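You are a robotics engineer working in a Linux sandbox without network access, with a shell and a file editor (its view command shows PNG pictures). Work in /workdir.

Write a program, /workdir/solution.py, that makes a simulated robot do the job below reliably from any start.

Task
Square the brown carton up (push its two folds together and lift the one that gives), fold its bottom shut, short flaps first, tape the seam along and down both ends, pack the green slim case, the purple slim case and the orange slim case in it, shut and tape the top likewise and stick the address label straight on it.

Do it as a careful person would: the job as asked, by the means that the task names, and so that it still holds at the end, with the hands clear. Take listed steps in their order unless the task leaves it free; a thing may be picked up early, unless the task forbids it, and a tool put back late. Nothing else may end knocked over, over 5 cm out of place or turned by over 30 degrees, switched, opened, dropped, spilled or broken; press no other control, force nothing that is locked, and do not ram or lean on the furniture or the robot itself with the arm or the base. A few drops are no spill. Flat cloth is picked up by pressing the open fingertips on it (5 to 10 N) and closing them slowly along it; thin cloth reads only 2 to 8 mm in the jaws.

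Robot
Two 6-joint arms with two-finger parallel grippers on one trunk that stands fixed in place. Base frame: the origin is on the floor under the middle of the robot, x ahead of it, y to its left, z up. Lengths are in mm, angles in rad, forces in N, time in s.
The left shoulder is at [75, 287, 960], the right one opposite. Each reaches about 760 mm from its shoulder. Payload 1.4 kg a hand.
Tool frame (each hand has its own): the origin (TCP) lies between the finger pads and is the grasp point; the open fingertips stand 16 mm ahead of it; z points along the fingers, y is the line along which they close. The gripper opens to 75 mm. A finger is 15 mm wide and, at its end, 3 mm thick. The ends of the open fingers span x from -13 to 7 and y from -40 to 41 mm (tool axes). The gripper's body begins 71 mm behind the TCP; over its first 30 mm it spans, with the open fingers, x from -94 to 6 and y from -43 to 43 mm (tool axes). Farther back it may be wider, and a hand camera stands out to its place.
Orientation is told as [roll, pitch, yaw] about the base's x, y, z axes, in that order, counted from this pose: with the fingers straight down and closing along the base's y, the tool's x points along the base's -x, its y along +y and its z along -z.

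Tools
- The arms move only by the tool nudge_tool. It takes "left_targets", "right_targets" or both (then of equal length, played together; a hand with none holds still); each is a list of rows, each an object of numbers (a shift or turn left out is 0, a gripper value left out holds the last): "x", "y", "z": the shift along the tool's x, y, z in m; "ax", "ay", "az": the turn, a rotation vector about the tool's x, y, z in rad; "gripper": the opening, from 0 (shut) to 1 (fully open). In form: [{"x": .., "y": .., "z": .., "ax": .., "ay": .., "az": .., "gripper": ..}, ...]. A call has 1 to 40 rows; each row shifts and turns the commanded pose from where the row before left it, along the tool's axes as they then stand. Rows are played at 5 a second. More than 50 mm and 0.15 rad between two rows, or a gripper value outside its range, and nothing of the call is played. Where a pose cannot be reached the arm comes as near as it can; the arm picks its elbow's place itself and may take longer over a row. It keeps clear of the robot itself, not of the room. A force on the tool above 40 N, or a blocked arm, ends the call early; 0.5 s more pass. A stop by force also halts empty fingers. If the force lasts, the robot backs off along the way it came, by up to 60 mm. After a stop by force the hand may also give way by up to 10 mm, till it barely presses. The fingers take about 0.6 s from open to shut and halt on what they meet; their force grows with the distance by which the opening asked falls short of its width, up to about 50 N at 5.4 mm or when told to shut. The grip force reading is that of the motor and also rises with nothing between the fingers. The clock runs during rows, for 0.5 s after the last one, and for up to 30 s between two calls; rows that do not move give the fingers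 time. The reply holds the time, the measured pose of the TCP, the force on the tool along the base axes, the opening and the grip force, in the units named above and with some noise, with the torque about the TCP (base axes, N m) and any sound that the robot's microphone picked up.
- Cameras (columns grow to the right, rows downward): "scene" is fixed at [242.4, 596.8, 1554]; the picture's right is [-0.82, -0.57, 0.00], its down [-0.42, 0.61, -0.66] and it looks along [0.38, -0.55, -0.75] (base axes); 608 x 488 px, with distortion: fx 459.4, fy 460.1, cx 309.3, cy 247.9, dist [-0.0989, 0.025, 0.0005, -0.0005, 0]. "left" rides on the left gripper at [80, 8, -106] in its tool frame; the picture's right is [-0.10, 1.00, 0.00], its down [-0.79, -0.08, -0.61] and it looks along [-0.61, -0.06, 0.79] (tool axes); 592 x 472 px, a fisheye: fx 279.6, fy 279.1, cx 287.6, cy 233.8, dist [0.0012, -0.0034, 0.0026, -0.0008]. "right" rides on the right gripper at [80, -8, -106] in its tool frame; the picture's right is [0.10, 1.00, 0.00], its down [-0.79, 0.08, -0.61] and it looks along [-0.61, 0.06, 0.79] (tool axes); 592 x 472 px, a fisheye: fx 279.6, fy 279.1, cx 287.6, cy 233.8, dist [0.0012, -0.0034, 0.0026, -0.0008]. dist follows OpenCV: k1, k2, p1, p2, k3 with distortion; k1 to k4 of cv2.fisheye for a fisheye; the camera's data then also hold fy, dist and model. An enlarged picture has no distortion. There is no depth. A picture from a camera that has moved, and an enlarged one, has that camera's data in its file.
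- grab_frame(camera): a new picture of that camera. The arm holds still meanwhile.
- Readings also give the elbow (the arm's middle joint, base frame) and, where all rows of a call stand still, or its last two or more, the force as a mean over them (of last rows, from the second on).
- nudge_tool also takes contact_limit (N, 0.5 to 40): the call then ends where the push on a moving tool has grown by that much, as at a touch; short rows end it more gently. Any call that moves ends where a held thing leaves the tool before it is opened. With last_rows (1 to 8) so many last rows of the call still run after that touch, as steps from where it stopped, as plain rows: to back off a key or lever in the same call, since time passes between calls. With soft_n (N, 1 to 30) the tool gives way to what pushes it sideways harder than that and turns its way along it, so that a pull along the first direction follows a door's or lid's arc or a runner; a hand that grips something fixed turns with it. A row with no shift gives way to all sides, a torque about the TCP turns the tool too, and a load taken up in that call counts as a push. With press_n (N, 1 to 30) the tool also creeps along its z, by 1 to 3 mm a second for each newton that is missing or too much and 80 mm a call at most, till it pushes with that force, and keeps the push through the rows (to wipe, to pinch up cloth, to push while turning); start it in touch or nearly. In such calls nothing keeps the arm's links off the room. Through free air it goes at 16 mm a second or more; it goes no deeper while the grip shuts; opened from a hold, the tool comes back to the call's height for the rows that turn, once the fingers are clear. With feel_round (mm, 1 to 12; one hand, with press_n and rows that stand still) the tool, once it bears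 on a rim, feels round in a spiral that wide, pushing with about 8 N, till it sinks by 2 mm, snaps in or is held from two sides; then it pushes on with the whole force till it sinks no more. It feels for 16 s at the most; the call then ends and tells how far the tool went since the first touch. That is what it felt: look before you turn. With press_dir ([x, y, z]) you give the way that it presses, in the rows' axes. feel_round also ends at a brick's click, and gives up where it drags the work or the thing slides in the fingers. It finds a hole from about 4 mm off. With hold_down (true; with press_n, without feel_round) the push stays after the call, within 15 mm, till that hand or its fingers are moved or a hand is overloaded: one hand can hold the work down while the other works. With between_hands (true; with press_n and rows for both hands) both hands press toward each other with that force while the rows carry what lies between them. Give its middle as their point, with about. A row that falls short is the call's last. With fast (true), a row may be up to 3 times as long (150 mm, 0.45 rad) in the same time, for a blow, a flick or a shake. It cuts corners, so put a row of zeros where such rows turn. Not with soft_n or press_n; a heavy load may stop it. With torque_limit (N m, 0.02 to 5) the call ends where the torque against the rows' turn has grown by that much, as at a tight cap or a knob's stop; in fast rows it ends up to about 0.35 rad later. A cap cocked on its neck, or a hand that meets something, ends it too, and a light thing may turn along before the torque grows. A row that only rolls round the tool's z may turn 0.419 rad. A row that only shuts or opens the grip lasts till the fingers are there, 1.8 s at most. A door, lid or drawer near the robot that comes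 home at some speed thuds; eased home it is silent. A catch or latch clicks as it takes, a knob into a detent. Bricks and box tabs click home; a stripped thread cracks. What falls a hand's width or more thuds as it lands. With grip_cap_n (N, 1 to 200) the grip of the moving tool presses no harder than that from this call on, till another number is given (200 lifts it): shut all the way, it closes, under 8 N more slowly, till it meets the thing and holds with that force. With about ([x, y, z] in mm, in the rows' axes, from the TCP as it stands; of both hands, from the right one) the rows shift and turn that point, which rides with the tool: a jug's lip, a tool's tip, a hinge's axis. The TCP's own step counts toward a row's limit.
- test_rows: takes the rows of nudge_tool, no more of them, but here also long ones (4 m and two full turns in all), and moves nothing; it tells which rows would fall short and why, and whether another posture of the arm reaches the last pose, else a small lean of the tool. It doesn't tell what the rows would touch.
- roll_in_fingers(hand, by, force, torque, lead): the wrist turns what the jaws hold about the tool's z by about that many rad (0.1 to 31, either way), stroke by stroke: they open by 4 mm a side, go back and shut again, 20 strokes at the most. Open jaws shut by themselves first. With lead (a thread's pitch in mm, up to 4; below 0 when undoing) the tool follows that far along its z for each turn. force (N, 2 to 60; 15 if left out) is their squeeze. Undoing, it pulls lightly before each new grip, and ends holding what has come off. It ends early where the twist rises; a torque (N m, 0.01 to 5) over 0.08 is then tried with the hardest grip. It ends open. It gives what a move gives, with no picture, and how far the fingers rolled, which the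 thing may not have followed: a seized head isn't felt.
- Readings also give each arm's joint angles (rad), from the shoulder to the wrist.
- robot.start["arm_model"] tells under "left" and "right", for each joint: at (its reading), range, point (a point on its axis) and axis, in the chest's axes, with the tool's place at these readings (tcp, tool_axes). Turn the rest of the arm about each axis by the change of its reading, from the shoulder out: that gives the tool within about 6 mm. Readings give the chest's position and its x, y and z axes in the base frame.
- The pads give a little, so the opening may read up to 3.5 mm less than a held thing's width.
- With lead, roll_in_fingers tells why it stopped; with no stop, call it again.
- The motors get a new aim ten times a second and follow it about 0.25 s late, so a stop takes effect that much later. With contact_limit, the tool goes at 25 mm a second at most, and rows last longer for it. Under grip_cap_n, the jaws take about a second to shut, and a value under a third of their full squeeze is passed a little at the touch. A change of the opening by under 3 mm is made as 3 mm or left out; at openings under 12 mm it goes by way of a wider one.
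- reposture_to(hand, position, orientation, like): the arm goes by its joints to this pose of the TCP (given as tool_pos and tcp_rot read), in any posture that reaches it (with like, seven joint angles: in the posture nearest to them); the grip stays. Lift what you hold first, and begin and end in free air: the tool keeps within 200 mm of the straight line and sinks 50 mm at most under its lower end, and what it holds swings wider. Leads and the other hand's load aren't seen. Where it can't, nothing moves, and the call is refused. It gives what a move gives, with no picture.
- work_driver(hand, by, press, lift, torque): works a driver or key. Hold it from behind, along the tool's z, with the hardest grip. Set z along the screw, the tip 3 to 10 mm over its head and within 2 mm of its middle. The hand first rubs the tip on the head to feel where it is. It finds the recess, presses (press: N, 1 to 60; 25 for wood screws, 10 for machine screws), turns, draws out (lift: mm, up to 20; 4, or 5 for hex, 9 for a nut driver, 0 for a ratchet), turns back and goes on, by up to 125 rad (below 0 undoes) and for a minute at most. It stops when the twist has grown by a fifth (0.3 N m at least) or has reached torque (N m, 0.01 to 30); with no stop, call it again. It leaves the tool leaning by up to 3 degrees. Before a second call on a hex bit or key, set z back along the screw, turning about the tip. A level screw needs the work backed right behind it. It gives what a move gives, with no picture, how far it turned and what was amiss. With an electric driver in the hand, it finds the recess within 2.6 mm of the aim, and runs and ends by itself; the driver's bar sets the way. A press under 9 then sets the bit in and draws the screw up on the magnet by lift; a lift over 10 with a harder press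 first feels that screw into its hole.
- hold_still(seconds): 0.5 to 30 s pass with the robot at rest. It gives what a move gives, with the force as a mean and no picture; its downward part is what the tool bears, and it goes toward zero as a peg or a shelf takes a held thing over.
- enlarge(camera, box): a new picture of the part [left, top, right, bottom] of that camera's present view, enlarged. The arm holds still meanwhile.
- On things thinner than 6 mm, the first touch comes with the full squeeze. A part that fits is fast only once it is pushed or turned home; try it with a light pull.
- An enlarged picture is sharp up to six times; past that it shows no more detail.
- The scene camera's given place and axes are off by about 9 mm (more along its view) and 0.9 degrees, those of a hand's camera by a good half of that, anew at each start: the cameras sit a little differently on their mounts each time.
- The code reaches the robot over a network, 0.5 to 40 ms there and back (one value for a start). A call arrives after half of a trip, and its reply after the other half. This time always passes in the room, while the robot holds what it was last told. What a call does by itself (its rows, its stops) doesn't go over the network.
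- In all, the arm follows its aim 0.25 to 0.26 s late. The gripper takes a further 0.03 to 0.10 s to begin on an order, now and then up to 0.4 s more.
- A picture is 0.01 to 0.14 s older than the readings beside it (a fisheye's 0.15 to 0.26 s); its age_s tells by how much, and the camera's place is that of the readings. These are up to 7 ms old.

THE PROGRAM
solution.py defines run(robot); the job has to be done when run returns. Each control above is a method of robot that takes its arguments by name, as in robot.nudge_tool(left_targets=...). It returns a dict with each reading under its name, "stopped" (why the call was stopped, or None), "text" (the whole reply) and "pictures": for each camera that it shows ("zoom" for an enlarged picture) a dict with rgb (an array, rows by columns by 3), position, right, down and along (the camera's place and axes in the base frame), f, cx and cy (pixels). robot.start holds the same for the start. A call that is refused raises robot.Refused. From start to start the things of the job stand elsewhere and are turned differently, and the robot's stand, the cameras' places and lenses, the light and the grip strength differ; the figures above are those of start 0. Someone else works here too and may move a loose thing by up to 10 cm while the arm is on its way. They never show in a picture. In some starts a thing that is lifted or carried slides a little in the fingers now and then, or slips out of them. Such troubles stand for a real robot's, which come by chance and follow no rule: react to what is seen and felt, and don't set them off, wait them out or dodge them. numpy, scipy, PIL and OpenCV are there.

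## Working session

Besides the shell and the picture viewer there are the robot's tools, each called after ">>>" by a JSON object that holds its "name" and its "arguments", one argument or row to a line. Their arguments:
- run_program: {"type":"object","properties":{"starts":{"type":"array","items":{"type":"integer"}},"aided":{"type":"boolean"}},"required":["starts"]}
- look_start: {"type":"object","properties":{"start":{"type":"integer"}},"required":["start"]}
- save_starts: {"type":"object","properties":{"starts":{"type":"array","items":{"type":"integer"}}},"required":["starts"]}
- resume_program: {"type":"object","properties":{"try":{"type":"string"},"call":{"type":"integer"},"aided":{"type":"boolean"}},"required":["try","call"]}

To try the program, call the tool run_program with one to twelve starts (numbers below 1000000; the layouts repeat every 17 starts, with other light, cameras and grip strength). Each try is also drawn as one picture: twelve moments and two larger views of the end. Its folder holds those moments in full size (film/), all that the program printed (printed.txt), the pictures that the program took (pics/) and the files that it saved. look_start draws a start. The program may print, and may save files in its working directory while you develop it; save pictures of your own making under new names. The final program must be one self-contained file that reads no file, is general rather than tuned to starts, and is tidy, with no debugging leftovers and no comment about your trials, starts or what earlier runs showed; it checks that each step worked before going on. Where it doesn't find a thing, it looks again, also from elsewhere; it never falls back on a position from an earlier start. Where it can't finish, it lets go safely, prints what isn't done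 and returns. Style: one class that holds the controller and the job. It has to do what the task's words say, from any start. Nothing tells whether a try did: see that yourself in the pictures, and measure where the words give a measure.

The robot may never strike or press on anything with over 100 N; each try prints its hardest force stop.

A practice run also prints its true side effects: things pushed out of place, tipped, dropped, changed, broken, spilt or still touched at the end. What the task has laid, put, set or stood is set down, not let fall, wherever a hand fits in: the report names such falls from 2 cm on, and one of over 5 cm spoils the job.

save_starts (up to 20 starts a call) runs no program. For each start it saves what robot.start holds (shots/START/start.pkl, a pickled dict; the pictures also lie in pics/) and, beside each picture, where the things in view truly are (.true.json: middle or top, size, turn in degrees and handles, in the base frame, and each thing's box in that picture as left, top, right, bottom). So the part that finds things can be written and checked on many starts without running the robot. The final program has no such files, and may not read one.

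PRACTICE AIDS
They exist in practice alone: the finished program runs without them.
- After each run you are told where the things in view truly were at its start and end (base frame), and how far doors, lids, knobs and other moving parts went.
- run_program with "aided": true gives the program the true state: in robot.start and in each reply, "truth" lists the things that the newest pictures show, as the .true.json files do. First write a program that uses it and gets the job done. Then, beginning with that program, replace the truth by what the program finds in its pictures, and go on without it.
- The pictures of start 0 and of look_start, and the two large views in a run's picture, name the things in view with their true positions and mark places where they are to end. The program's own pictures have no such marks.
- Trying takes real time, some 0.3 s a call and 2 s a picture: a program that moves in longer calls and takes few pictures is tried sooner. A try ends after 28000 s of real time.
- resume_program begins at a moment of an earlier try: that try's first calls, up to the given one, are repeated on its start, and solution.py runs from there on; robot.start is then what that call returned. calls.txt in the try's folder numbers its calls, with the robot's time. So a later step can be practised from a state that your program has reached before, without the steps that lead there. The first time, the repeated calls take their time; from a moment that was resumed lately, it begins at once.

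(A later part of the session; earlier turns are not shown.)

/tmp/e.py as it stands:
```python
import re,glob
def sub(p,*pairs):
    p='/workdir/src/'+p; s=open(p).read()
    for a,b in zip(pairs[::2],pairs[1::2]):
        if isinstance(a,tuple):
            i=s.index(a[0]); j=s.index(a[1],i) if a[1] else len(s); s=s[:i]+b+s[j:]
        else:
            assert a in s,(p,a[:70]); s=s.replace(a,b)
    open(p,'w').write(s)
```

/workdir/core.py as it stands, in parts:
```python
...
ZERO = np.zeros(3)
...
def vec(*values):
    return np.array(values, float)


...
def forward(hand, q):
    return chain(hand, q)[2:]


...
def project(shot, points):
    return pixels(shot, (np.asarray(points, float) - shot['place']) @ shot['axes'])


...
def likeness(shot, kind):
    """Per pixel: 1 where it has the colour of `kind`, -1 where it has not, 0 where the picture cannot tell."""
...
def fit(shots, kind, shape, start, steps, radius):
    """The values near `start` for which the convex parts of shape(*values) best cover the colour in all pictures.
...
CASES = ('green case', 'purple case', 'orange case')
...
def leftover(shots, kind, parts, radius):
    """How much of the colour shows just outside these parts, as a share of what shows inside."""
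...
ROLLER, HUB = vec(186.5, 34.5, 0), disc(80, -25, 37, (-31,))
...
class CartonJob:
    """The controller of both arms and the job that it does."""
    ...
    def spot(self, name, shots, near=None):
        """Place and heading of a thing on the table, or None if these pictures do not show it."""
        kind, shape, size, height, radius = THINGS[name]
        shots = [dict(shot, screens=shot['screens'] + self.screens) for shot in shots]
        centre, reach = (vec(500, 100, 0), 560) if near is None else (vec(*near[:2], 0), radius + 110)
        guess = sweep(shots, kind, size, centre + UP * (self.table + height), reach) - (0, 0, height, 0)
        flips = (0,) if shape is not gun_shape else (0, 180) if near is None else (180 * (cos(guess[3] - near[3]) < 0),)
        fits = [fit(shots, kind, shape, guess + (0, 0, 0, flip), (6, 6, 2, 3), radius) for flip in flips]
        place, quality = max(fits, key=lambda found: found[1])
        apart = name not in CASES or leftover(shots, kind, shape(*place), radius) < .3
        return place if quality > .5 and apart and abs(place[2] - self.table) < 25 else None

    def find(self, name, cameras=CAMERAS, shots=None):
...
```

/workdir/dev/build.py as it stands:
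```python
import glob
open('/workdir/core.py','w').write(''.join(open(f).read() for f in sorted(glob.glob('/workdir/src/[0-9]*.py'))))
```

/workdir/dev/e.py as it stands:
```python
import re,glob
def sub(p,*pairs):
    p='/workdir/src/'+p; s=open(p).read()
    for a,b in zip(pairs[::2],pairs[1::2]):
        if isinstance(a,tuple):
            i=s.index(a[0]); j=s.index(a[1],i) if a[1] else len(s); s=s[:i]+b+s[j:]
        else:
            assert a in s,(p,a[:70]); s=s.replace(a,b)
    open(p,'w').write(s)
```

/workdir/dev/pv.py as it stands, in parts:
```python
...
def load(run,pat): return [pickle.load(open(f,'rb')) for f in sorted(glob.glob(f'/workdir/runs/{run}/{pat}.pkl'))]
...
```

>>> {"name": "resume_program", "arguments": {
  "try": "119_start53",
  "call": 149,
  "aided": true
}}

```text
start 53: the program ran to its end; ended at 683 s after 303 calls; force stops 0; side effects: none; picture: runs/121_start53/film.png
truly, at the start (base frame, mm): brown carton middle [356.0, 221.0, 742.0], turned -66.0 degrees; green slim case middle [278.0, -229.0, 759.0], turned -87.0 degrees; brown carton inside top [316.0, 202.0, 828.0], turned -66.0 degrees; purple slim case middle [351.0, -175.0, 759.0], turned -90.0 degrees; orange slim case middle [428.0, -169.0, 759.0], turned 81.0 degrees; address label middle [542.0, -159.0, 815.0], turned -107.0 degrees; brown carton back bottom flap middle [340.0, 27.0, 752.0], turned to 0.0 degrees (shut 90.0, open 0.0); brown carton front bottom flap middle [271.0, 182.0, 742.0], turned to 0.0 degrees (shut 90.0, open 0.0); brown carton back wall middle [426.0, 66.0, 752.0], turned to 178.0 degrees (shut 90.0, open 0.0); brown carton left bottom flap middle [264.0, 206.0, 749.0], turned to 0.0 degrees (shut 90.0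, open 0.0); brown carton left wall middle [346.0, 243.0, 749.0], turned to 2.0 degrees (shut 90.0, open 0.0); brown carton back top flap middle [512.0, 104.0, 752.0], turned to 0.0 degrees (shut 90.0, open 0.0); brown carton front top flap middle [442.0, 259.0, 742.0], turned to 0.0 degrees (shut 90.0, open 0.0); brown carton left top flap middle [428.0, 280.0, 749.0], turned to 0.0 degrees (shut 90.0, open 0.0); label feeder middle [566.0, -167.0, 777.0], turned -107.0 degrees; leaflet middle [690.0, 188.0, 873.0], turned -84.0 degrees
truly, at the end (base frame, mm): brown carton middle [333.0, 138.0, 876.0], turned -157.0 degrees; green slim case middle [278.0, -229.0, 759.0], turned -87.0 degrees; brown carton inside top [367.0, 58.0, 921.0], turned -157.0 degrees; purple slim case middle [351.0, -175.0, 759.0], turned -90.0 degrees; orange slim case middle [428.0, -169.0, 759.0], turned 81.0 degrees; address label middle [542.0, -159.0, 815.0], turned -107.0 degrees; brown carton back wall middle [400.0, -22.0, 876.0], turned to 90.1 degrees (shut 90.0, open 0.0); brown carton right bottom flap middle [303.0, 32.0, 923.0], turned to 89.9 degrees (shut 90.0, open 0.0); brown carton right wall middle [263.0, 15.0, 876.0], turned to 89.9 degrees (shut 90.0, open 0.0); brown carton back bottom flap middle [383.0, 18.0, 927.0], turned to 90.2 degrees (shut 90.0, open 0.0); brown carton right top flap middle [264.0, 15.0, 787.0], turned to 1.1 degrees (shut 90.0, open 0.0); brown carton back top flap middle [400.0, -21.0, 783.0], turned to 1.0 degrees (shut 90.0, open 0.0); brown carton front bottom flap middle [350.0, 98.0, 927.0], turned to 90.2 degrees (shut 90.0, open 0.0); red tape gun middle [421.0, 495.0, 769.0], turned -2.0 degrees; brown carton left bottom flap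 middle [430.0, 84.0, 923.0], turned to 89.9 degrees (shut 90.0, open 0.0); label feeder middle [566.0, -167.0, 777.0], turned -107.0 degrees
truly, parts that move: brown carton back bottom flap turns from 90 (shut) to 0 (open) degrees: 0 at the start, -5.3 to 90.3 on the way, 90.2 at the end; brown carton front bottom flap turns from 90 (shut) to 0 (open) degrees: 0 at the start, -5.6 to 90.3 on the way, 90.2 at the end; brown carton back wall turns from 90 (shut) to 0 (open) degrees: 178 at the start, 45 to 178 on the way, 90.1 at the end; brown carton left bottom flap turns from 90 (shut) to 0 (open) degrees: 0 at the start, -0.8 to 115.3 on the way, 89.9 at the end; brown carton left wall turns from 90 (shut) to 0 (open) degrees: 2 at the start, 2 to 135 on the way, 89.9 at the end; brown carton back top flap turns from 90 (shut) to 0 (open) degrees: 0 at the start, -1.1 to 8.2 on the way, 1 at the end; brown carton front top flap turns from 90 (shut) to 0 (open) degrees: 0 at the start, -2.4 to 3.4 on the way, 0.8 at the end; brown carton left top flap turns from 90 (shut) to 0 (open) degrees: 0 at the start, 0 to 0.1 on the way, 0.1 at the end
The carton is packed, taped and labelled.
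```

```bash
cd /workdir; cat runs/121_start53/log.txt | cut -c1-200; grep -n "roll \|lag \|gun" runs/121_start53/trace.txt | cut -c1-150 | head -90
```

```text
resumed ('119_start53', 149) 0.48
CK 423 seal TRUE [366,58,876,23] B l90 r90 f90 b90 sq90 T l0 r1 f1 b1 t645
CK 452 job TRUE [366,58,876,23] B l90 r90 f90 b90 sq90 T l0 r1 f1 b1 t683
2:spot tape gun [357,475,744,-6] d[12,-11,-3] q0.69
3:spot tape gun [359,475,738,-7] d[13,-11,-4] q0.74
4:#155 t294 come_to:898<take_gun:1265<slide_gun:1284<g:143 l p[375,465,874] e[-4,-7,1] r[0,1,-1] F[0,1,-1] g60 m0.38
5:spot tape gun [377,471,734,-6] d[32,-14,-3] q0.78
6:#158 t296 come_to:898<take_gun:1265<slide_gun:1284<g:143 l p[397,468,874] e[0,-1,1] r[0,0,0] F[0,0,0] g60 m0.34
7:spot tape gun [372,472,737,-6] d[27,-14,-3] q0.81
8:#161 t299 take_gun:1266<slide_gun:1284<g:143 l p[391,468,798] e[-1,-1,0] r[1,0,0] F[0,0,0] g60 m0.59
9:#162 t300 take_gun:1268<slide_gun:1284<g:143 l p[393,470,765] e[1,1,2] r[1,0,0] F[0,0,-1] g60 m0.59
10:#163 t301 settle:737<take_gun:1269<slide_gun:1284<g:143 l p[392,470,763] e[0,1,0] r[0,0,0] F[0,0,0] g60 m0.59
11:#164 t303 take_gun:1271<slide_gun:1284<g:143 l p[392,471,762] e[0,1,-1] r[0,0,0] F[0,0,0] g22 m0.59
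12:#165 t309 slide_gun:1285<g:143<turn_gun:1303 l p[396,358,763] e[5,3,-2] r[1,-2,-1] F[-1,0,2] g22 m0.49
13:#166 t310 settle:737<slide_gun:1287<g:143<turn_gun:1303 l p[395,357,764] e[3,2,-1] r[0,-1,0] F[-1,0,1] g22 m0.49
14:#167 t311 settle:737<slide_gun:1287<g:143<turn_gun:1303 l p[395,356,764] e[4,2,-1] r[0,-1,1] F[-1,0,1] g22 m0.49
15:#168 t313 let_gun_go:1294<slide_gun:1288<g:143 l p[389,353,749] e[-6,-4,1] r[-1,1,0] F[1,0,-1] g60 m0.48
16:#169 t315 let_gun_go:1295<slide_gun:1288<g:143 l p[395,354,861] e[0,-3,3] r[-1,0,0] F[0,0,-2] g60 m0.48
17:#170 t322 park:767<let_gun_go:1296<slide_gun:1288<g:143 l p[212,457,1017] e[-1,-4,3] r[0,0,0] F[3,2,-3] g0 m0.44
18:spot tape gun [386,336,746,104] d[5,-13,-1] q0.66
19:-- slide_gun None
141:spot tape gun [385,337,748,105] d[4,-12,0] q0.74
142:#305 t505 come_to:898<take_gun:1265<fetch_gun:1306<seal:1484 l p[376,379,873] e[3,-2,0] r[0,0,-1] F[0,0,0] g60 m0.50
143:spot tape gun [398,336,728,102] d[17,-13,-3] q0.70
144:#308 t507 take_gun:1266<fetch_gun:1306<seal:1484 l p[389,381,797] e[1,0,-1] r[0,0,0] F[0,0,0] g60 m0.62
145:#309 t508 take_gun:1268<fetch_gun:1306<seal:1484 l p[388,381,762] e[-1,0,-1] r[0,0,0] F[0,0,0] g60 m0.62
146:#310 t511 take_gun:1271<fetch_gun:1306<seal:1484 l p[389,381,762] e[1,0,0] r[1,0,-1] F[0,0,1] g22 m0.62
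147:      lag 311 10 [5,11,21] 24 0.08 F [-1.2, 0.5, -6.4] 6.5 [-1,-24,-54] 59 0.20 F [3.8, 1.4, 10.8] 11.5 
148:#311 t513 fetch_gun:1308<seal:1484<g:143 l p[388,380,893] e[-1,-1,0] r[0,0,-1] F[1,0,0] g22 m0.40
149:      lag 312 22 [-2,0,32] 32 0.10 F [0.1, 0.4, -7.7] 7.7 [-1,-24,-54] 59 0.20 F [3.2, 1.7, 11.2] 11.8 
151:    gun [1.  0.  4.6] q0.99
152:      lag 314 35 [-1,0,16] 16 0.07 F [1.6, -1.4, 1.6] 2.7 [-1,-24,-54] 59 0.20 F [0.3, 0.0, 7.8] 7.8 
157:    gun [0.2 0.  4.4] q0.99
158:      lag 316 2 [0,-1,5] 5 0.03 F [-0.6, 1.0, -2.5] 2.8 [-1,-24,-54] 58 0.20 F [2.2, 1.3, 10.1] 10.4 
161:    roll [-91,-4,16] [0,0,-4] [10,30,1] [] T[-103,-3,17] tilt0
162:      lag 318 3 [-7,3,-27] 28 0.14 F [-0.4, -0.2, 1.7] 1.8 [-1,-24,-54] 58 0.20 F [3.2, 0.8, 10.0] 10.5 
166:    roll [-90,1,11] [0,-1,-8] [10,30,1] ['rip'] T[-107,2,11] tilt0
167:      lag 320 3 [-3,2,-28] 28 0.13 F [-2.6, -0.1, 4.6] 5.3 [-1,-24,-54] 58 0.20 F [0.2, 0.8, 9.2] 9.2 
170:    roll [-85,-4,10] [0,0,-8] [10,30,1] [] T[-99,-5,12] tilt0
171:      lag 322 3 [-1,5,-33] 34 0.15 F [-3.3, -0.1, 3.6] 4.9 [-1,-24,-54] 59 0.20 F [1.5, 0.4, 8.7] 8.8 
175:    roll [-70,-7,11] [0,3,-7] [10,30,1] ['rip'] T[-84,-7,11] tilt0
176:      lag 324 2 [-2,8,-40] 41 0.18 F [-3.2, -1.0, 3.4] 4.8 [-1,-24,-54] 59 0.20 F [1.9, 0.6, 9.8] 10.0 
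179:    roll [-66,-7,11] [1,4,-7] [10,30,1] [] T[-82,-5,11] tilt0
180:      lag 326 0 [-3,8,-40] 41 0.18 F [-3.4, -0.9, 3.5] 5.0 [1,-1,-5] 5 0.02 F [-10.6, -1.6, -4.1] 11.5 
182:      lag 327 2 [-5,8,-46] 47 0.19 F [-3.6, -0.1, 4.6] 5.8 [2,0,-5] 5 0.02 F [-10.4, -1.7, -3.1] 11.0 
186:    roll [-57,-6,11] [0,4,-8] [24,-101,44] ['rip'] T[-73,-5,11] tilt0
187:      lag 329 4 [-4,6,-44] 45 0.19 F [-3.9, -0.2, 5.1] 6.4 [2,0,-5] 5 0.02 F [-10.0, -2.0, -2.3] 10.5 
191:    roll [-38,-4,11] [0,2,-10] [24,-101,44] ['rip'] T[-52,-4,11] tilt0
192:      lag 331 4 [-5,6,-43] 44 0.19 F [-3.6, -0.1, 3.8] 5.2 [2,-1,-5] 6 0.02 F [-9.8, -1.8, -2.5] 10.3 
196:    roll [-17,-4,10] [0,2,-10] [24,-101,45] ['rip'] T[-32,-2,11] tilt0
197:      lag 333 4 [-3,5,-43] 44 0.20 F [-4.3, -1.6, 5.2] 6.9 [2,-1,-5] 6 0.02 F [-10.1, -2.6, -2.5] 10.7 
201:    roll [0,-3,11] [0,2,-10] [24,-101,45] ['rip'] T[-13,-2,12] tilt0
202:      lag 335 4 [-2,6,-41] 42 0.19 F [-4.1, -0.4, 3.7] 5.5 [2,-1,-5] 5 0.02 F [-9.0, -1.4, -2.0] 9.3 
206:    roll [20,-4,10] [0,2,-10] [24,-101,44] ['rip'] T[7,-2,12] tilt0
207:      lag 337 4 [0,2,-30] 31 0.16 F [-3.6, 0.3, 4.2] 5.5 [1,-1,-5] 5 0.02 F [-8.7, -2.8, -2.6] 9.5 
211:    roll [50,-2,9] [-1,1,-9] [25,-101,44] ['rip'] T[38,-1,12] tilt0
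212:      lag 339 6 [3,4,-23] 24 0.06 F [-4.9, -0.3, 4.5] 6.7 [1,-1,-5] 5 0.02 F [-9.2, -2.0, -2.1] 9.6 
215:    roll [52,-2,9] [-1,2,-10] [25,-101,44] [] T[44,0,12] tilt0
216:      lag 341 6 [8,6,-14] 18 0.06 F [-5.4, -0.8, 4.6] 7.1 [1,-1,-5] 5 0.02 F [-9.9, -2.1, -2.5] 10.4 
219:    roll [58,3,9] [0,1,-9] [25,-101,44] [] T[51,4,13] tilt0
220:      lag 343 4 [11,8,-12] 18 0.13 F [-6.8, -1.0, 2.6] 7.3 [1,-1,-6] 6 0.02 F [-8.2, -1.9, -2.0] 8.7 
224:    roll [71,2,10] [0,0,-8] [25,-101,45] ['rip'] T[65,6,13] tilt0
225:      lag 345 0 [10,7,-12] 17 0.12 F [-7.0, -1.2, 3.9] 8.1 [2,0,-2] 3 0.02 F [-4.2, -6.5, -3.9] 8.7 
228:      lag 347 0 [10,7,-11] 16 0.13 F [-6.5, -2.4, 3.0] 7.6 [0,1,-2] 2 0.02 F [1.3, 4.0, 1.7] 4.5 
230:      lag 348 0 [10,7,-11] 16 0.13 F [-6.6, -1.6, 3.0] 7.4 [-1,0,-12] 12 0.03 F [-0.2, 0.0, 2.8] 2.8 
232:      lag 349 0 [10,7,-12] 17 0.12 F [-6.9, -0.9, 3.2] 7.7 [0,-1,-6] 6 0.03 F [-3.7, -4.3, -0.6] 5.7 
235:    gun [0.5 0.  4.4] q0.99
236:      lag 351 3 [11,8,-14] 19 0.11 F [-8.5, -1.6, 1.9] 8.9 [1,0,-4] 4 0.02 F [-4.4, -4.1, -1.3] 6.2 
240:    roll [81,-3,10] [1,1,-8] [-115,-1,4] ['rip'] T[79,0,14] tilt0
241:      lag 353 2 [12,8,-14] 21 0.12 F [-9.0, -2.0, 2.8] 9.6 [1,0,-4] 4 0.02 F [-3.6, -4.2, -0.3] 5.5 
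244:    roll [90,-2,10] [1,0,-9] [-115,-1,4] [] T[89,2,13] tilt0
245:      lag 355 2 [11,8,-16] 21 0.12 F [-9.4, -1.4, 2.8] 9.9 [1,0,-4] 4 0.02 F [-3.7, -3.4, -1.0] 5.1 
249:    roll [100,-3,10] [1,0,-9] [-115,-1,4] ['rip'] T[99,1,13] tilt0
250:      lag 357 2 [11,8,-16] 21 0.11 F [-8.9, -2.3, 2.1] 9.4 [1,0,-4] 4 0.02 F [-3.2, -4.2, -1.8] 5.6 
253:    roll [104,-4,10] [1,1,-9] [-115,0,4] [] T[101,-1,12] tilt-0
254:      lag 359 2 [10,8,-17] 21 0.10 F [-9.1, -2.7, 3.2] 10.0 [0,0,-4] 4 0.02 F [-3.7, -4.8, -0.5] 6.1 
257:    roll [112,-4,9] [0,0,-9] [-114,-1,4] [] T[102,-3,12] tilt-3
258:      lag 361 2 [9,7,-19] 22 0.09 F [-8.4, -1.4, 3.8] 9.3 [0,0,-4] 4 0.02 F [-3.4, -4.3, -0.8] 5.5 
261:    roll [116,-4,10] [0,0,-9] [-114,-1,4] [] T[102,-2,12] tilt-3
262:      lag 363 2 [8,5,-19] 22 0.07 F [-10.2, -0.5, 2.5] 10.5 [0,0,-4] 4 0.02 F [-2.9, -4.7, -0.8] 5.6 
265:    roll [123,-4,9] [0,0,-9] [-114,-1,4] [] T[102,1,12] tilt-5
266:      lag 365 2 [7,5,-20] 22 0.06 F [-8.4, -0.5, 2.7] 8.8 [0,0,-4] 4 0.02 F [-3.6, -3.8, -1.0] 5.3 
269:    roll [128,-4,8] [-1,0,-9] [-114,-1,4] [] T[102,0,13] tilt-6
270:      lag 367 2 [7,4,-21] 23 0.05 F [-9.6, -0.5, 3.9] 10.4 [0,0,-4] 4 0.02 F [-4.0, -4.6, -0.8] 6.1 
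273:    roll [132,-5,8] [-1,0,-9] [-114,-1,4] [] T[103,-1,11] tilt-7
274:      lag 369 9 [1,-3,4] 5 0.04 F [1.0, 1.2, -1.7] 2.3 [0,0,-4] 4 0.02 F [-3.8, -4.5, -1.1] 6.0 
276:      lag 370 2 [0,2,2] 3 0.04 F [1.1, 0.9, -2.0] 2.5 [0,0,-4] 4 0.02 F [-2.6, -4.2, -1.8] 5.3 
278:      lag 371 3 [-5,-4,40] 40 0.05 F [10.9, 2.0, -5.0] 12.2 [0,0,-4] 4 0.02 F [-2.8, -4.0, -1.3] 5.1 
280:      lag 372 2 [-6,-5,40] 41 0.05 F [10.7, 1.2, -5.2] 12.0 [0,0,-4] 4 0.02 F [-3.6, -3.8, -0.9] 5.3 
282:      lag 373 2 [-7,-5,39] 40 0.05 F [11.4, 1.4, -5.8] 12.9 [0,0,-4] 4 0.02 F [-2.1, -2.5, -1.1] 3.4 
284:      lag 374 2 [-8,-6,37] 38 0.05 F [11.6, 2.4, -4.8] 12.8 [1,1,-4] 4 0.02 F [-2.0, -1.5, -0.6] 2.6 
286:      lag 375 3 [-12,-7,19] 23 0.13 F [-4.5, -0.3, -5.2] 6.9 [7,6,-5] 10 0.02 F [-2.8, -2.6, 0.3] 3.8 
288:      lag 376 3 [-38,-26,25] 52 0.31 F [14.0, 4.0, -5.0] 15.4 [44,27,-4] 52 0.19 F [-9.1, -5.5, 1.1] 10.7 
```

```bash
cd /workdir; grep -n "spot tape gun\|kept moving" runs/119_start53/trace.txt | cut -c1-140 | head -40; ls runs/119_start53/ | grep "p3[89].*png\|p40.*png"; cat dev/lk.py
```

```text
31:spot tape gun [362,474,743,-6] d[17,-12,-3] q-0.07
130:spot tape gun [355,475,745,-6] d[10,-11,-3] q0.69
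131:spot tape gun [354,476,742,-6] d[9,-10,-3] q0.76
133:spot tape gun [372,471,734,-6] d[27,-15,-3] q0.81
135:spot tape gun [373,472,735,-6] d[28,-14,-3] q0.81
144:spot tape gun [383,335,744,102] d[7,-12,-1] q0.67
261:spot tape gun [382,335,745,102] d[6,-12,-1] q0.74
263:spot tape gun [394,336,729,101] d[18,-11,-2] q0.71
316:spot tape gun [383,334,744,102] d[9,-13,-1] q0.66
353:spot tape gun [382,336,746,103] d[8,-11,0] q0.71
355:spot tape gun [340,479,740,99] d[-34,132,-4] q0.97
357:spot tape gun [396,336,734,101] d[22,-11,-2] q0.85
359:spot tape gun [342,477,738,96] d[-32,130,-7] q0.95
361:spot tape gun [393,336,735,100] d[19,-11,-2] q0.82
362:== ERR #399 a thing kept moving ['seal:1483', 'fetch_gun:1306', 'take_gun:1265', 'come_to:902'] TRUE [380,71,876,27] B l90 r90 f90 b90 s
370:spot tape gun [381,337,747,103] d[7,-10,0] q0.67
408:spot tape gun [380,337,747,103] d[6,-10,0] q0.73
410:spot tape gun [392,336,728,100] d[18,-11,-2] q0.71
474:spot tape gun [380,336,746,102] d[7,-13,-2] q0.68
510:spot tape gun [379,336,746,104] d[5,-12,0] q0.73
512:spot tape gun [391,337,731,101] d[17,-11,-3] q0.71
563:spot tape gun [382,340,746,102] d[7,-12,-1] q0.66
564:spot tape gun [382,340,747,102] d[7,-12,-1] q0.71
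566:spot tape gun [396,344,734,101] d[21,-8,-2] q0.77
577:spot tape gun [343,478,744,-7] d[14,-8,-4] q0.51
p384_scene.png
p385_left.png
p386_scene.png
p387_left.png
p389_scene.png
p390_left.png
p392_scene.png
p393_left.png
p395_scene.png
p396_left.png
p398_scene.png
p399_left.png
p408_left.png
p409_right.png
"""lk.py kind run:n[,n] ... -> pictures and likeness maps"""
import sys,glob,pickle
sys.path.insert(0,'/workdir')
from core import *
kind=sys.argv[1]; rows=[]
for a in sys.argv[2:]:
    d,ns=a.split(':')
    for n in ns.split(','):
        f=glob.glob(f'/workdir/runs/{d}/p{int(n):03d}_*.pkl')[0]; s=pickle.load(open(f,'rb'))
        l=likeness(s,kind); im=np.dstack([np.clip(-l,0,1)*120,np.clip(l,0,1)*255,np.clip(-l,0,1)*120]).astype(np.uint8)
        rows.append(np.vstack([cv2.resize(x,(480,384),interpolation=cv2.INTER_AREA) for x in (s['rgb'][:,:,::-1],im)])); print(f,s['table'])
cv2.imwrite('/workdir/dev/a.png',np.hstack(rows))
```

```bash
cd /workdir; grep -h "spot tape gun" runs/119_*/trace.txt runs/113_*/trace.txt | awk '{print $NF}' | sort | uniq -c | tr '\n' ' '; echo; grep -n "slipped" runs/119_start56/log.txt | cut -c1-200; dev/T 119_start56 626 636 | cut -c1-160; ls runs/119_start56 | grep "p63[0-9].*png"
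```

```text
      1 q-0.01       1 q-0.02       1 q-0.03       1 q-0.04       3 q-0.05       1 q-0.06       3 q-0.07       1 q-0.08       1 q-0.13       1 q0.00       1 q0.01       2 q0.05       1 q0.07       1 q0.16       1 q0.21       1 q0.51       1 q0.62       1 q0.63       1 q0.64       2 q0.65       6 q0.66       3 q0.67       4 q0.68       9 q0.69       5 q0.70      14 q0.71      16 q0.72       7 q0.73      16 q0.74      17 q0.75       7 q0.76       8 q0.77      10 q0.78      14 q0.79      23 q0.80      26 q0.81      17 q0.82      12 q0.83      17 q0.84      16 q0.85      19 q0.86      18 q0.87       9 q0.88       5 q0.89       7 q0.90       5 q0.91       5 q0.92       4 q0.93       7 q0.94       4 q0.95       1 q0.96       1 q0.97 
7:ERR #635 the tape gun slipped in the fingers ['tape_near_end:1380', '_cg:135', 'check_gun:1323'] TRUE [403,65,876,24] B l90 r90 f90 b90 sq90 T l0 r1 f0 b1
#627 take_gun l p[388,380,800] e[-1,-2,1] r[0,0,-1] F[0,1,-1] g60 m0.51
#629 take_gun l p[387,380,763] e[-2,-1,-2] r[0,0,0] F[0,0,1] g60 m0.51
#632 take_gun l p[389,381,765] e[0,0,1] r[0,0,1] F[0,0,-1] g22 m0.51
#633 fetch_gun l p[386,389,894] e[-3,7,0] r[2,1,1] F[0,-2,1] g22 m0.51
#634 tape_near_end l p[250,124,998] e[-2,-1,-6] r[0,1,0] F[-1,2,2] g22 m0.37
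    gun [0. 0. 0.] q0.59
== ERR #635 the tape gun slipped in the fingers ['tape_near_end:1380', '_cg:135', 'check_gun:1323'] TRUE [403,65,876,24] B l90 r90 f90 b90 sq90 T l0 r
p635_left.png
```

```bash
cd /workdir; python3 dev/build.py; python3 dev/lk.py red 119_start53:389,390 119_start56:635
```

```text
/workdir/runs/119_start53/p389_scene.pkl [5.0369526  4.97673374 4.87519732]
/workdir/runs/119_start53/p390_left.pkl [4.94875989 4.91265489 4.83229782]
/workdir/runs/119_start56/p635_left.pkl [4.86753445 4.82831374 4.72738782]
```

View /workdir/dev/a.png

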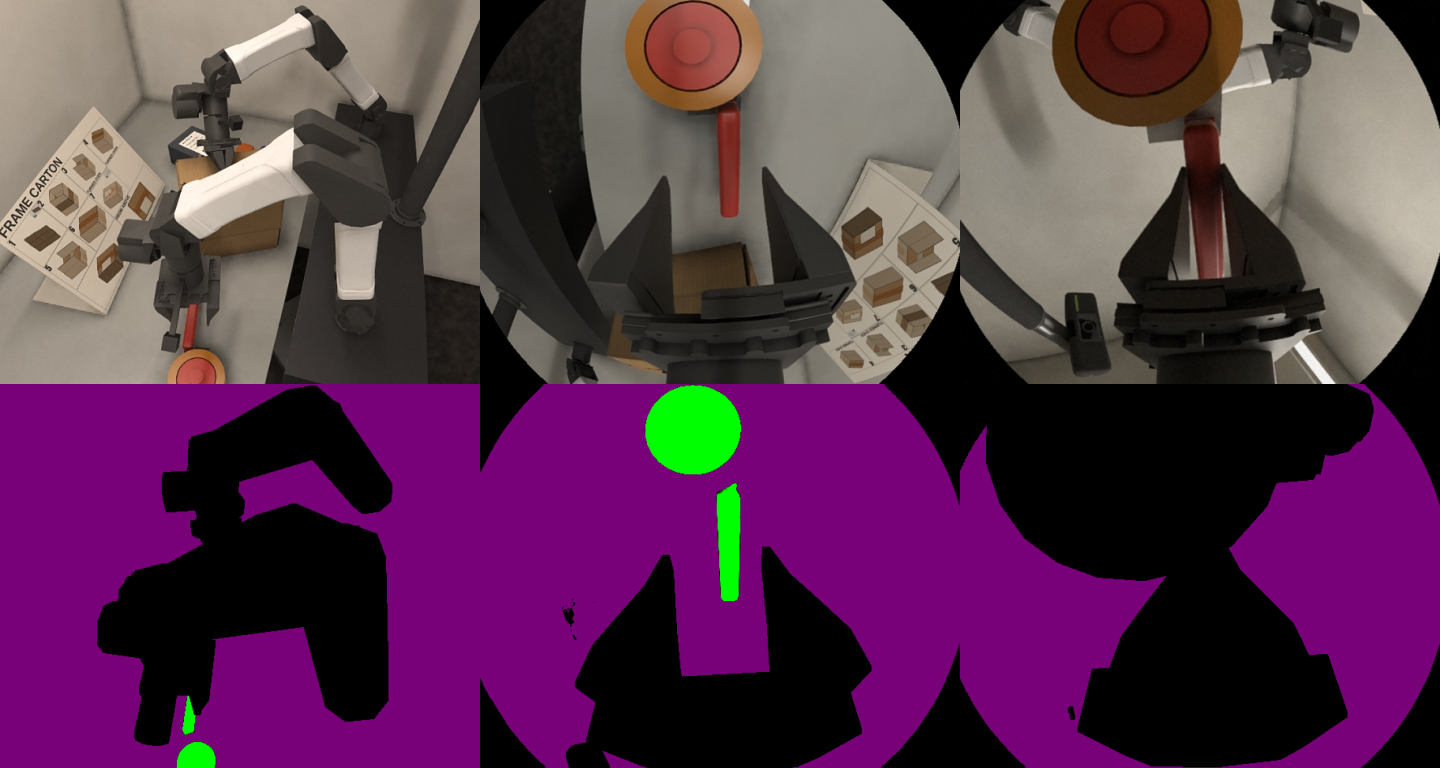

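```bash
cd /workdir; cat > /tmp/g1.py <<'E'
import sys,pickle,glob
sys.path.insert(0,'/workdir')
from core import *
np.set_printoptions(precision=2,suppress=True,linewidth=200)
s=pickle.load(open('runs/119_start56/p635_left.pkl','rb')); s=dict(s,screens=[])
raw=cv2.GaussianBlur(s['rgb'].astype(np.float32),(0,0),.8); L=np.log(raw+3)-s['table']
for x,y in((215,35),(180,70),(260,60),(230,100),(170,20),(130,60),(300,60),(330,100),(300,180)):
    r,g,b=L[y,x]; print(x,y,s['rgb'][y,x],'a %.2f b %.2f r %.2f'%(r-g,g-b,r), likeness(s,'red')[y,x])
# all check_gun pictures: quality and brightness
import re
for f in sorted(glob.glob('runs/11[39]_start*/p*_left.pkl')):
    s=pickle.load(open(f,'rb'))
    if 'check_gun' in s['where'] and 'near' in s['where']:
        s=dict(s,screens=[]); p,R=forward('left',s['arms']['left'][0])
        sl,q=fit([s],'red',lambda *sl:[(HUB+sl)@R.T+p],ZERO,(4,2,4),70)
        px=project(s,(HUB.mean(0)+sl)@R.T+p).astype(int); c=np.log(cv2.blur(s['rgb'],(15,15))[max(px[1],10),px[0]]+3.)-s['table']
        print(f[5:],sl,'%.2f'%q,c)
E
python3 /tmp/g1.py
```

```text
215 35 [82 23 17] a 1.17 b 0.18 r -0.43 1.0
180 70 [73 19 15] a 1.13 b 0.13 r -0.54 0.0
260 60 [77 21 16] a 1.19 b 0.17 r -0.51 0.0
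230 100 [77 26 21] a 1.01 b 0.11 r -0.50 0.0
170 20 [72 20 14] a 1.20 b 0.24 r -0.55 0.0
130 60 [72 42 10] a 0.48 b 1.16 r -0.56 -0.0
300 60 [49 14  7] a 1.04 b 0.37 r -0.90 0.0
330 100 [160 153 145] a 0.01 b -0.04 r 0.24 -0.0
300 180 [64 19 15] a 1.06 b 0.14 r -0.67 1.0
113_start34/p311_left.pkl [1.25 2.   3.  ] 0.93 [-0.51 -1.47 -1.56]
113_start34/p749_left.pkl [1.25 0.25 7.62] 1.00 [-0.6  -1.62 -1.69]
113_start36/p300_left.pkl [-2.   -1.81  3.88] 1.00 [-0.65 -1.52 -1.57]
113_start36/p406_left.pkl [-0.25 -1.75  3.5 ] 1.00 [-0.58 -1.42 -1.49]
113_start39/p294_left.pkl [ 2.   -1.94  0.  ] 0.97 [-0.49 -1.36 -1.43]
113_start39/p842_left.pkl [ 0.75 -1.81  1.  ] 0.99 [-0.49 -1.42 -1.46]
113_start40/p309_left.pkl [0.12 0.   6.12] 0.99 [-0.37 -1.25 -1.31]
113_start41/p353_left.pkl [1.25 0.12 3.5 ] 0.94 [-0.44 -1.35 -1.42]
113_start41/p794_left.pkl [ 0.5  -1.25  1.12] 1.00 [-0.49 -1.41 -1.49]
113_start43/p339_left.pkl [-0.62 -0.44  3.88] 0.99 [-0.55 -1.56 -1.7 ]
113_start43/p892_left.pkl [ 2.12 -0.31  2.5 ] 0.99 [-0.54 -1.56 -1.66]
113_start44/p298_left.pkl [-0.75  0.19  2.25] 0.99 [-0.26 -1.17 -1.27]
113_start44/p848_left.pkl [-0.25 -0.19  3.5 ] 1.00 [-0.34 -1.3  -1.4 ]
113_start46/p320_left.pkl [-4.25  0.75  5.75] 0.99 [-0.42 -1.3  -1.39]
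113_start46/p454_left.pkl [-8.25  0.06  3.75] 0.99 [-0.49 -1.35 -1.39]
113_start49/p300_left.pkl [ 2. -1.  3.] 0.92 [-0.52 -1.53 -1.59]
113_start50/p314_left.pkl [-0.5  -2.88  4.25] 0.99 [-0.5  -1.44 -1.52]
113_start50/p786_left.pkl [-0.25 -3.19  3.  ] 1.00 [-0.63 -1.62 -1.74]
119_start51/p1010_left.pkl [-0.5 -2.5  7. ] 1.00 [-0.22 -1.19 -1.32]
119_start51/p1170_left.pkl [-0.5  -3.12  7.75] 1.00 [-0.28 -1.28 -1.39]
119_start51/p1260_left.pkl [-0.12 -2.62  8.25] 0.99 [-0.35 -1.34 -1.48]
119_start51/p1350_left.pkl [-0.5  -2.75  7.12] 0.99 [-0.34 -1.34 -1.45]
119_start51/p315_left.pkl [-1.62 -2.81  5.25] 0.99 [-0.35 -1.3  -1.42]
119_start51/p386_left.pkl [-0.5  -1.38  6.25] 0.94 [-0.28 -1.26 -1.37]
119_start51/p477_left.pkl [ 0.5  -0.5   4.12] 0.92 [-0.34 -1.3  -1.42]
119_start52/p1051_left.pkl [-2.12 -1.81  6.25] 0.99 [-0.55 -1.56 -1.67]
119_start52/p1191_left.pkl [ 0.   -1.75  6.  ] 0.99 [-0.62 -1.63 -1.76]
119_start52/p298_left.pkl [1.   0.12 1.62] 0.92 [-0.58 -1.56 -1.67]
119_start52/p740_left.pkl [-1.62 -2.06  6.25] 0.99 [-0.48 -1.46 -1.59]
119_start52/p887_left.pkl [-0.5 -1.5  4.5] 0.99 [-0.58 -1.56 -1.67]
119_start53/p308_left.pkl [-0.25 -3.38  6.88] 0.99 [-0.49 -1.51 -1.61]
119_start53/p474_left.pkl [ 2.12 -2.25  3.88] 0.94 [-0.57 -1.55 -1.61]
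119_start53/p565_left.pkl [ 2.25 -3.5   9.5 ] 0.99 [-0.53 -1.62 -1.74]
119_start54/p293_left.pkl [3.12 0.62 1.5 ] 0.87 [-0.5  -1.41 -1.52]
119_start54/p441_left.pkl [3.5  1.19 2.5 ] 0.80 [-0.45 -1.39 -1.47]
119_start54/p605_left.pkl [ 1.88 -0.69  6.75] 0.89 [-0.45 -1.39 -1.5 ]
119_start54/p752_left.pkl [ 1.12 -1.56  4.  ] 0.97 [-0.53 -1.44 -1.52]
119_start55/p305_left.pkl [2.5  2.62 0.25] 0.90 [-0.5  -1.46 -1.55]
119_start55/p457_left.pkl [-0.5  -0.38  2.5 ] 0.99 [-0.55 -1.52 -1.62]
119_start55/p631_left.pkl [-0.5  -0.06  1.75] 0.98 [-0.48 -1.43 -1.55]
119_start55/p783_left.pkl [1.5  2.69 1.25] 0.92 [-0.48 -1.46 -1.55]
119_start56/p295_left.pkl [ 0.62 -0.88  2.75] 0.99 [-0.46 -1.46 -1.55]
119_start56/p469_left.pkl [ 1.25 -1.12  1.88] 0.99 [-0.44 -1.43 -1.55]
119_start56/p635_left.pkl [25.  0. 20.] 0.59 [-0.59 -1.88 -2.16]
119_start56/p721_left.pkl [4.5  0.75 5.5 ] 0.88 [-0.37 -1.39 -1.51]
119_start57/p289_left.pkl [ 0.88 -1.25  4.75] 0.98 [-0.54 -1.52 -1.64]
119_start57/p734_left.pkl [ 0.25 -2.06  3.5 ] 0.98 [-0.41 -1.49 -1.64]
119_start58/p1059_left.pkl [ 0.5 -1.   3.5] 0.99 [-0.55 -1.5  -1.6 ]
119_start58/p1216_left.pkl [-2. -1.  5.] 0.99 [-0.6  -1.56 -1.64]
119_start58/p309_left.pkl [ 0.38 -0.69  4.88] 0.98 [-0.59 -1.53 -1.64]
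119_start58/p732_left.pkl [-0.25 -0.62  5.5 ] 0.99 [-0.56 -1.5  -1.6 ]
119_start58/p884_left.pkl [-2.25 -1.25  5.  ] 0.99 [-0.63 -1.56 -1.68]
119_start60/p374_left.pkl [ 2.75 -1.25  0.25] 0.96 [-0.66 -1.61 -1.73]
119_start60/p550_left.pkl [ 4.   -2.5   2.25] 0.98 [-0.75 -1.71 -1.82]
119_start60/p716_left.pkl [-0.62 -2.25  2.62] 1.00 [-0.61 -1.58 -1.69]
119_start66/p1002_left.pkl [-1.5  -3.12  6.25] 0.99 [-0.38 -1.43 -1.56]
119_start66/p300_left.pkl [ 0.5  -1.06  4.  ] 0.94 [-0.14 -1.2  -1.3 ]
119_start66/p893_left.pkl [ 0.25 -3.44  5.62] 0.99 [-0.3  -1.37 -1.48]
```

```bash
cd /workdir/dev; python3 - <<'E'
from e import *
sub('5_find.py',"""        fits = [fit(shots, kind, shape, guess + (0, 0, 0, flip), (6, 6, 2, 3), radius) for flip in flips]
        place, quality = max(fits, key=lambda found: found[1])
        apart = name not in CASES or leftover(shots, kind, shape(*place), radius) < .3
        return place if quality > .5 and apart and abs(place[2] - self.table) < 25 else None
""","""        starts = [guess + (0, 0, 0, flip) for flip in flips] + [near] * (shape is gun_shape and near is not None)
        fits = [fit(shots, kind, shape, start, (6, 6, 2, 3), radius) for start in starts]
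        fits = [(place, quality, leftover(shots, kind, shape(*place), radius)) for place, quality in fits]
        place, quality, left = max(fits, key=lambda found: found[1] - found[2])
        apart = name not in CASES or left < .3
        return place if quality > .5 and apart and abs(place[2] - self.table) < 25 else None
""")
E
cd ..; python3 dev/build.py; cat > /tmp/g2.py <<'E'
import sys,pickle,glob,time
sys.path.insert(0,'/workdir')
from core import *
import core
np.set_printoptions(precision=1,suppress=True,linewidth=200)
_l=core.leftover; LL=[]
def l(*a): r=_l(*a); LL.append(round(float(r),2)); return r
core.leftover=l
_f=core.fit
def f(*a): r=_f(*a); LL.append((r[0].round().tolist(),round(float(r[1]),2))); return r
core.fit=f
s=CartonJob.__new__(CartonJob); s.__dict__.update(pickle.load(open('runs/119_start53/ck149.pk','rb'))); s.screens=[]
for a,b in((386,387),(389,390),(392,393),(395,396),(398,399)):
    sh=[pickle.load(open(glob.glob(f'runs/119_start53/p{n}_*.pkl')[0],'rb')) for n in(a,b)]
    LL.clear(); t=time.time(); print(s.spot('tape gun',sh,vec(382,336,746,103)),LL,'%.1f'%(time.time()-t))
E
python3 /tmp/g2.py
```

```text
Traceback (most recent call last):
  File "/tmp/g2.py", line 12, in <module>
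    s=CartonJob.__new__(CartonJob); s.__dict__.update(pickle.load(open('runs/119_start53/ck149.pk','rb'))); s.screens=[]
                                                      ~~~~~~~~~~~^^^^^^^^^^^^^^^^^^^^^^^^^^^^^^^^^^^^^^^^
ModuleNotFoundError: No module named 'core_used'
```

```bash
cd /workdir; grep -n "did not get down" runs/119_start51/log.txt | cut -c1-140; grep -n "spot .* case" runs/119_start51/trace.txt | cut -c1-100 | head -40
```

```text
11:ERR #709 the hand did not get down round the purple case ['take_case:1587'] TRUE [427,23,792,1] B l90 r90 f90 b90 sq90 T l-1 r-0 f0 b1
13:ERR #750 the hand did not get down round the purple case ['take_case:1587'] TRUE [427,23,792,1] B l90 r90 f90 b90 sq90 T l-1 r-0 f0 b1
33:spot green case [386,-204,737,-62] d[-13,-2,-1] q0.88
34:spot purple case [488,-178,735,-89] d[-13,-3,1] q0.90
35:spot orange case [590,-197,735,71] d[-14,-2,0] q0.73
765:spot green case [390,-204,736,-60] d[-9,-2,1] q0.99
767:spot green case [389,-204,736,-60] d[-10,-2,1] q0.99
769:spot green case [387,-200,735,-61] d[-12,2,0] q0.98
790:spot purple case [491,-179,736,-90] d[-10,-4,0] q0.96
792:spot purple case [489,-179,738,-90] d[-12,-4,0] q0.95
794:spot purple case [492,-175,735,-91] d[-9,0,-1] q0.98
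818:spot purple case [527,-226,733,87] d[-10,-3,-2] q0.95
820:spot purple case [528,-226,733,87] d[-9,-3,-2] q0.95
822:spot purple case [525,-224,732,-92] d[-12,-1,-1] q0.96
846:spot purple case [525,-226,736,86] d[-12,-3,-3] q0.91
848:spot purple case [529,-227,732,87] d[-8,-4,-2] q0.96
850:spot purple case [527,-224,733,-92] d[-10,-1,0] q0.96
887:spot orange case [603,-197,735,76] d[-12,-3,0] q0.71
889:spot orange case [601,-197,737,75] d[-14,-3,-1] q0.71
891:spot orange case [606,-198,728,75] d[-9,-4,-1] q0.92
901:spot orange case [514,-217,735,75] d[-12,-1,0] q0.79
903:spot orange case [515,-217,734,75] d[-11,-1,0] q0.82
905:spot orange case [515,-217,731,75] d[-11,-1,0] q0.97
```

```bash
cd /workdir; sed -i "s#^sys.path.insert(0,'/workdir')#sys.path.insert(0,'/workdir'); import core; sys.modules['core_used']=core#" /tmp/g2.py; python3 /tmp/g2.py; sed -n '794,812p;822,836p;850,858p' runs/119_start51/trace.txt | cut -c1-170 | sed 's/<g:143//; s/:[0-9]*//g'; ls runs/119_start51/p70[0-9]*png runs/119_start51/p74[0-9]*png
```

```text
[380.5 336.8 748.1 103.3] [([380.0, 337.0, 748.0, 103.0], 0.72), ([381.0, 336.0, 746.0, 103.0], 0.71), 0.0, 0.0] 1.3
[393.4 336.8 726.8 101.5] [([341.0, 479.0, 740.0, 99.0], 0.97), ([393.0, 337.0, 727.0, 102.0], 0.71), 1.07, 0.09] 1.3
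[395.4 335.2 732.5 101.4] [([395.0, 335.0, 732.0, 101.0], 0.86), ([394.0, 340.0, 740.0, 102.0], 0.76), 0.0, 0.0] 1.3
[392.1 336.  725.3 101.5] [([340.0, 472.0, 740.0, 84.0], 0.95), ([392.0, 336.0, 725.0, 102.0], 0.76), 0.95, 0.09] 1.3
[393.9 335.2 731.7 101.2] [([394.0, 335.0, 732.0, 101.0], 0.85), ([394.0, 338.0, 735.0, 102.0], 0.81), 0.0, 0.0] 1.1
spot purple case [492,-175,735,-91] d[-9,0,-1] q0.98
#701 t1062 take_case<pack r p[492,-198,788] e[0,-1,1] r[0,0,0] F[0,0,0] g68 m0.56
#702 t1063 take_case<pack r p[497,-197,770] e[5,0,17] r[-1,-2,0] F[1,0,-6] g68 m0.66
#703 t1064 settle<take_case<pack r p[496,-198,769] e[4,-1,17] r[-1,-2,0] F[1,0,-6] g68 m0.66
#704 t1065 settle<take_case<pack r p[497,-199,769] e[5,-2,17] r[-1,-2,-1] F[1,0,-6] g68 m0.66
#705 t1066 settle<take_case<pack r p[497,-200,769] e[5,-3,17] r[-1,-2,0] F[1,0,-6] g68 m0.66
#706 t1067 settle<take_case<pack r p[498,-200,769] e[6,-3,17] r[-1,-2,0] F[1,0,-6] g68 m0.66
#707 t1068 settle<take_case<pack r p[498,-199,770] e[7,-2,17] r[-1,-2,0] F[1,0,-6] g68 m0.66
#708 t1069 settle<take_case<pack r p[499,-199,770] e[7,-2,17] r[-1,-2,0] F[1,0,-6] g68 m0.66
#709 t1070 settle<take_case<pack r p[499,-199,770] e[7,-2,17] r[-1,-2,0] F[1,0,-6] g68 m0.66
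== ERR #709 the hand did not get down round the purple case ['take_case'] TRUE [427,23,792,1] B l90 r90 f90 b90 sq90 T l-1 r-0 f0 b1
#711 t1073 let_go<attempt l p[227,463,1010] e[0,0,0] r[0,0,0] F[0,0,0] g12 m0.45
#711 t1073 let_go<attempt r p[503,-195,782] e[3,4,13] r[2,-1,-1] F[1,-1,-4] g75 m0.59
#712 t1076 retreat<let_go<attempt r p[499,-197,1033] e[-4,-2,-4] r[3,-13,1] F[0,0,1] g75 m-0.42
#713 t1077 retreat<let_go<attempt l p[227,464,1033] e[1,1,-4] r[-1,0,0] F[-2,-1,2] g12 m0.45
#714 t1078 park<let_go<attempt l p[213,462,1018] e[0,0,3] r[2,0,0] F[2,1,-2] g0 m0.45
#716 t1083 park<let_go<attempt r p[264,-257,1023] e[-2,-1,1] r[0,0,0] F[1,0,-1] g0 m0.35
== CK 717 let_go TRUE [427,23,792,1] B l90 r90 f90 b90 sq90 T l-1 r-0 f0 b1 t1083
follow#720 standing_shape [416,21,789,-1,90,0,0,-4,6] q [0.97] l [0.01] TRUE [427,23,792,1] B l90 r90 f90 b90 sq90 T l-1 r-0 f0 b1
spot purple case [525,-224,732,-92] d[-12,-1,-1] q0.96
#742 t1102 take_case<pack r p[524,-247,789] e[0,-1,1] r[0,0,0] F[0,0,0] g68 m0.49
#743 t1104 take_case<pack r p[530,-247,770] e[5,-1,17] r[-1,-2,0] F[1,0,-5] g68 m0.59
#744 t1105 settle<take_case<pack r p[530,-247,769] e[6,-1,16] r[-1,-2,0] F[1,0,-5] g68 m0.59
#745 t1106 settle<take_case<pack r p[530,-248,769] e[5,-2,16] r[-1,-1,0] F[1,0,-5] g68 m0.59
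#746 t1106 settle<take_case<pack r p[530,-248,769] e[5,-3,16] r[-1,-2,0] F[1,0,-5] g68 m0.59
#747 t1107 settle<take_case<pack r p[530,-248,769] e[6,-2,16] r[-1,-2,0] F[1,0,-5] g68 m0.59
#748 t1108 settle<take_case<pack r p[530,-248,769] e[6,-2,16] r[-1,-2,0] F[1,0,-5] g68 m0.59
#749 t1109 settle<take_case<pack r p[530,-248,769] e[6,-2,16] r[-1,-2,0] F[1,0,-5] g68 m0.59
#750 t1110 settle<take_case<pack r p[530,-248,769] e[6,-2,16] r[-1,-2,0] F[1,0,-5] g68 m0.59
== ERR #750 the hand did not get down round the purple case ['take_case'] TRUE [427,23,792,1] B l90 r90 f90 b90 sq90 T l-1 r-0 f0 b1
#752 t1113 let_go<attempt l p[225,463,1012] e[-1,0,3] r[1,0,0] F[2,1,-2] g12 m0.45
#752 t1113 let_go<attempt r p[532,-245,775] e[1,3,6] r[1,-1,0] F[0,-1,-2] g75 m0.52
#753 t1116 retreat<let_go<attempt r p[529,-246,1038] e[-3,-1,1] r[2,-16,1] F[0,0,0] g75 m-0.41
#754 t1117 retreat<let_go<attempt l p[224,463,1032] e[-1,0,-5] r[-1,1,0] F[-2,-1,2] g12 m0.44
spot purple case [527,-224,733,-92] d[-10,-1,0] q0.96
#783 t1143 take_case<pack r p[527,-247,788] e[1,-2,0] r[0,0,0] F[0,0,0] g68 m0.48
#784 t1144 take_case<pack r p[526,-248,755] e[0,-2,2] r[0,0,0] F[0,0,-1] g68 m0.58
#785 t1145 settle<take_case<pack r p[525,-247,749] e[-1,-1,-3] r[0,1,0] F[0,0,1] g68 m0.58
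#786 t1146 settle<take_case<pack r p[525,-246,749] e[-1,0,-4] r[0,0,0] F[0,0,1] g68 m0.58
#787 t1147 settle<take_case<pack r p[525,-246,748] e[-1,0,-4] r[0,0,0] F[0,0,1] g68 m0.58
#788 t1148 settle<take_case<pack r p[528,-245,753] e[2,1,1] r[0,0,0] F[0,0,0] g68 m0.58
#789 t1150 take_case<pack r p[527,-244,753] e[1,2,0] r[0,0,0] F[0,0,0] g51 m0.58
#790 t1152 take_case<pack r p[526,-245,844] e[0,1,1] r[0,0,0] F[0,0,0] g51 m0.31
runs/119_start51/p700_scene.png
runs/119_start51/p740_right.png
runs/119_start51/p741_scene.png
```

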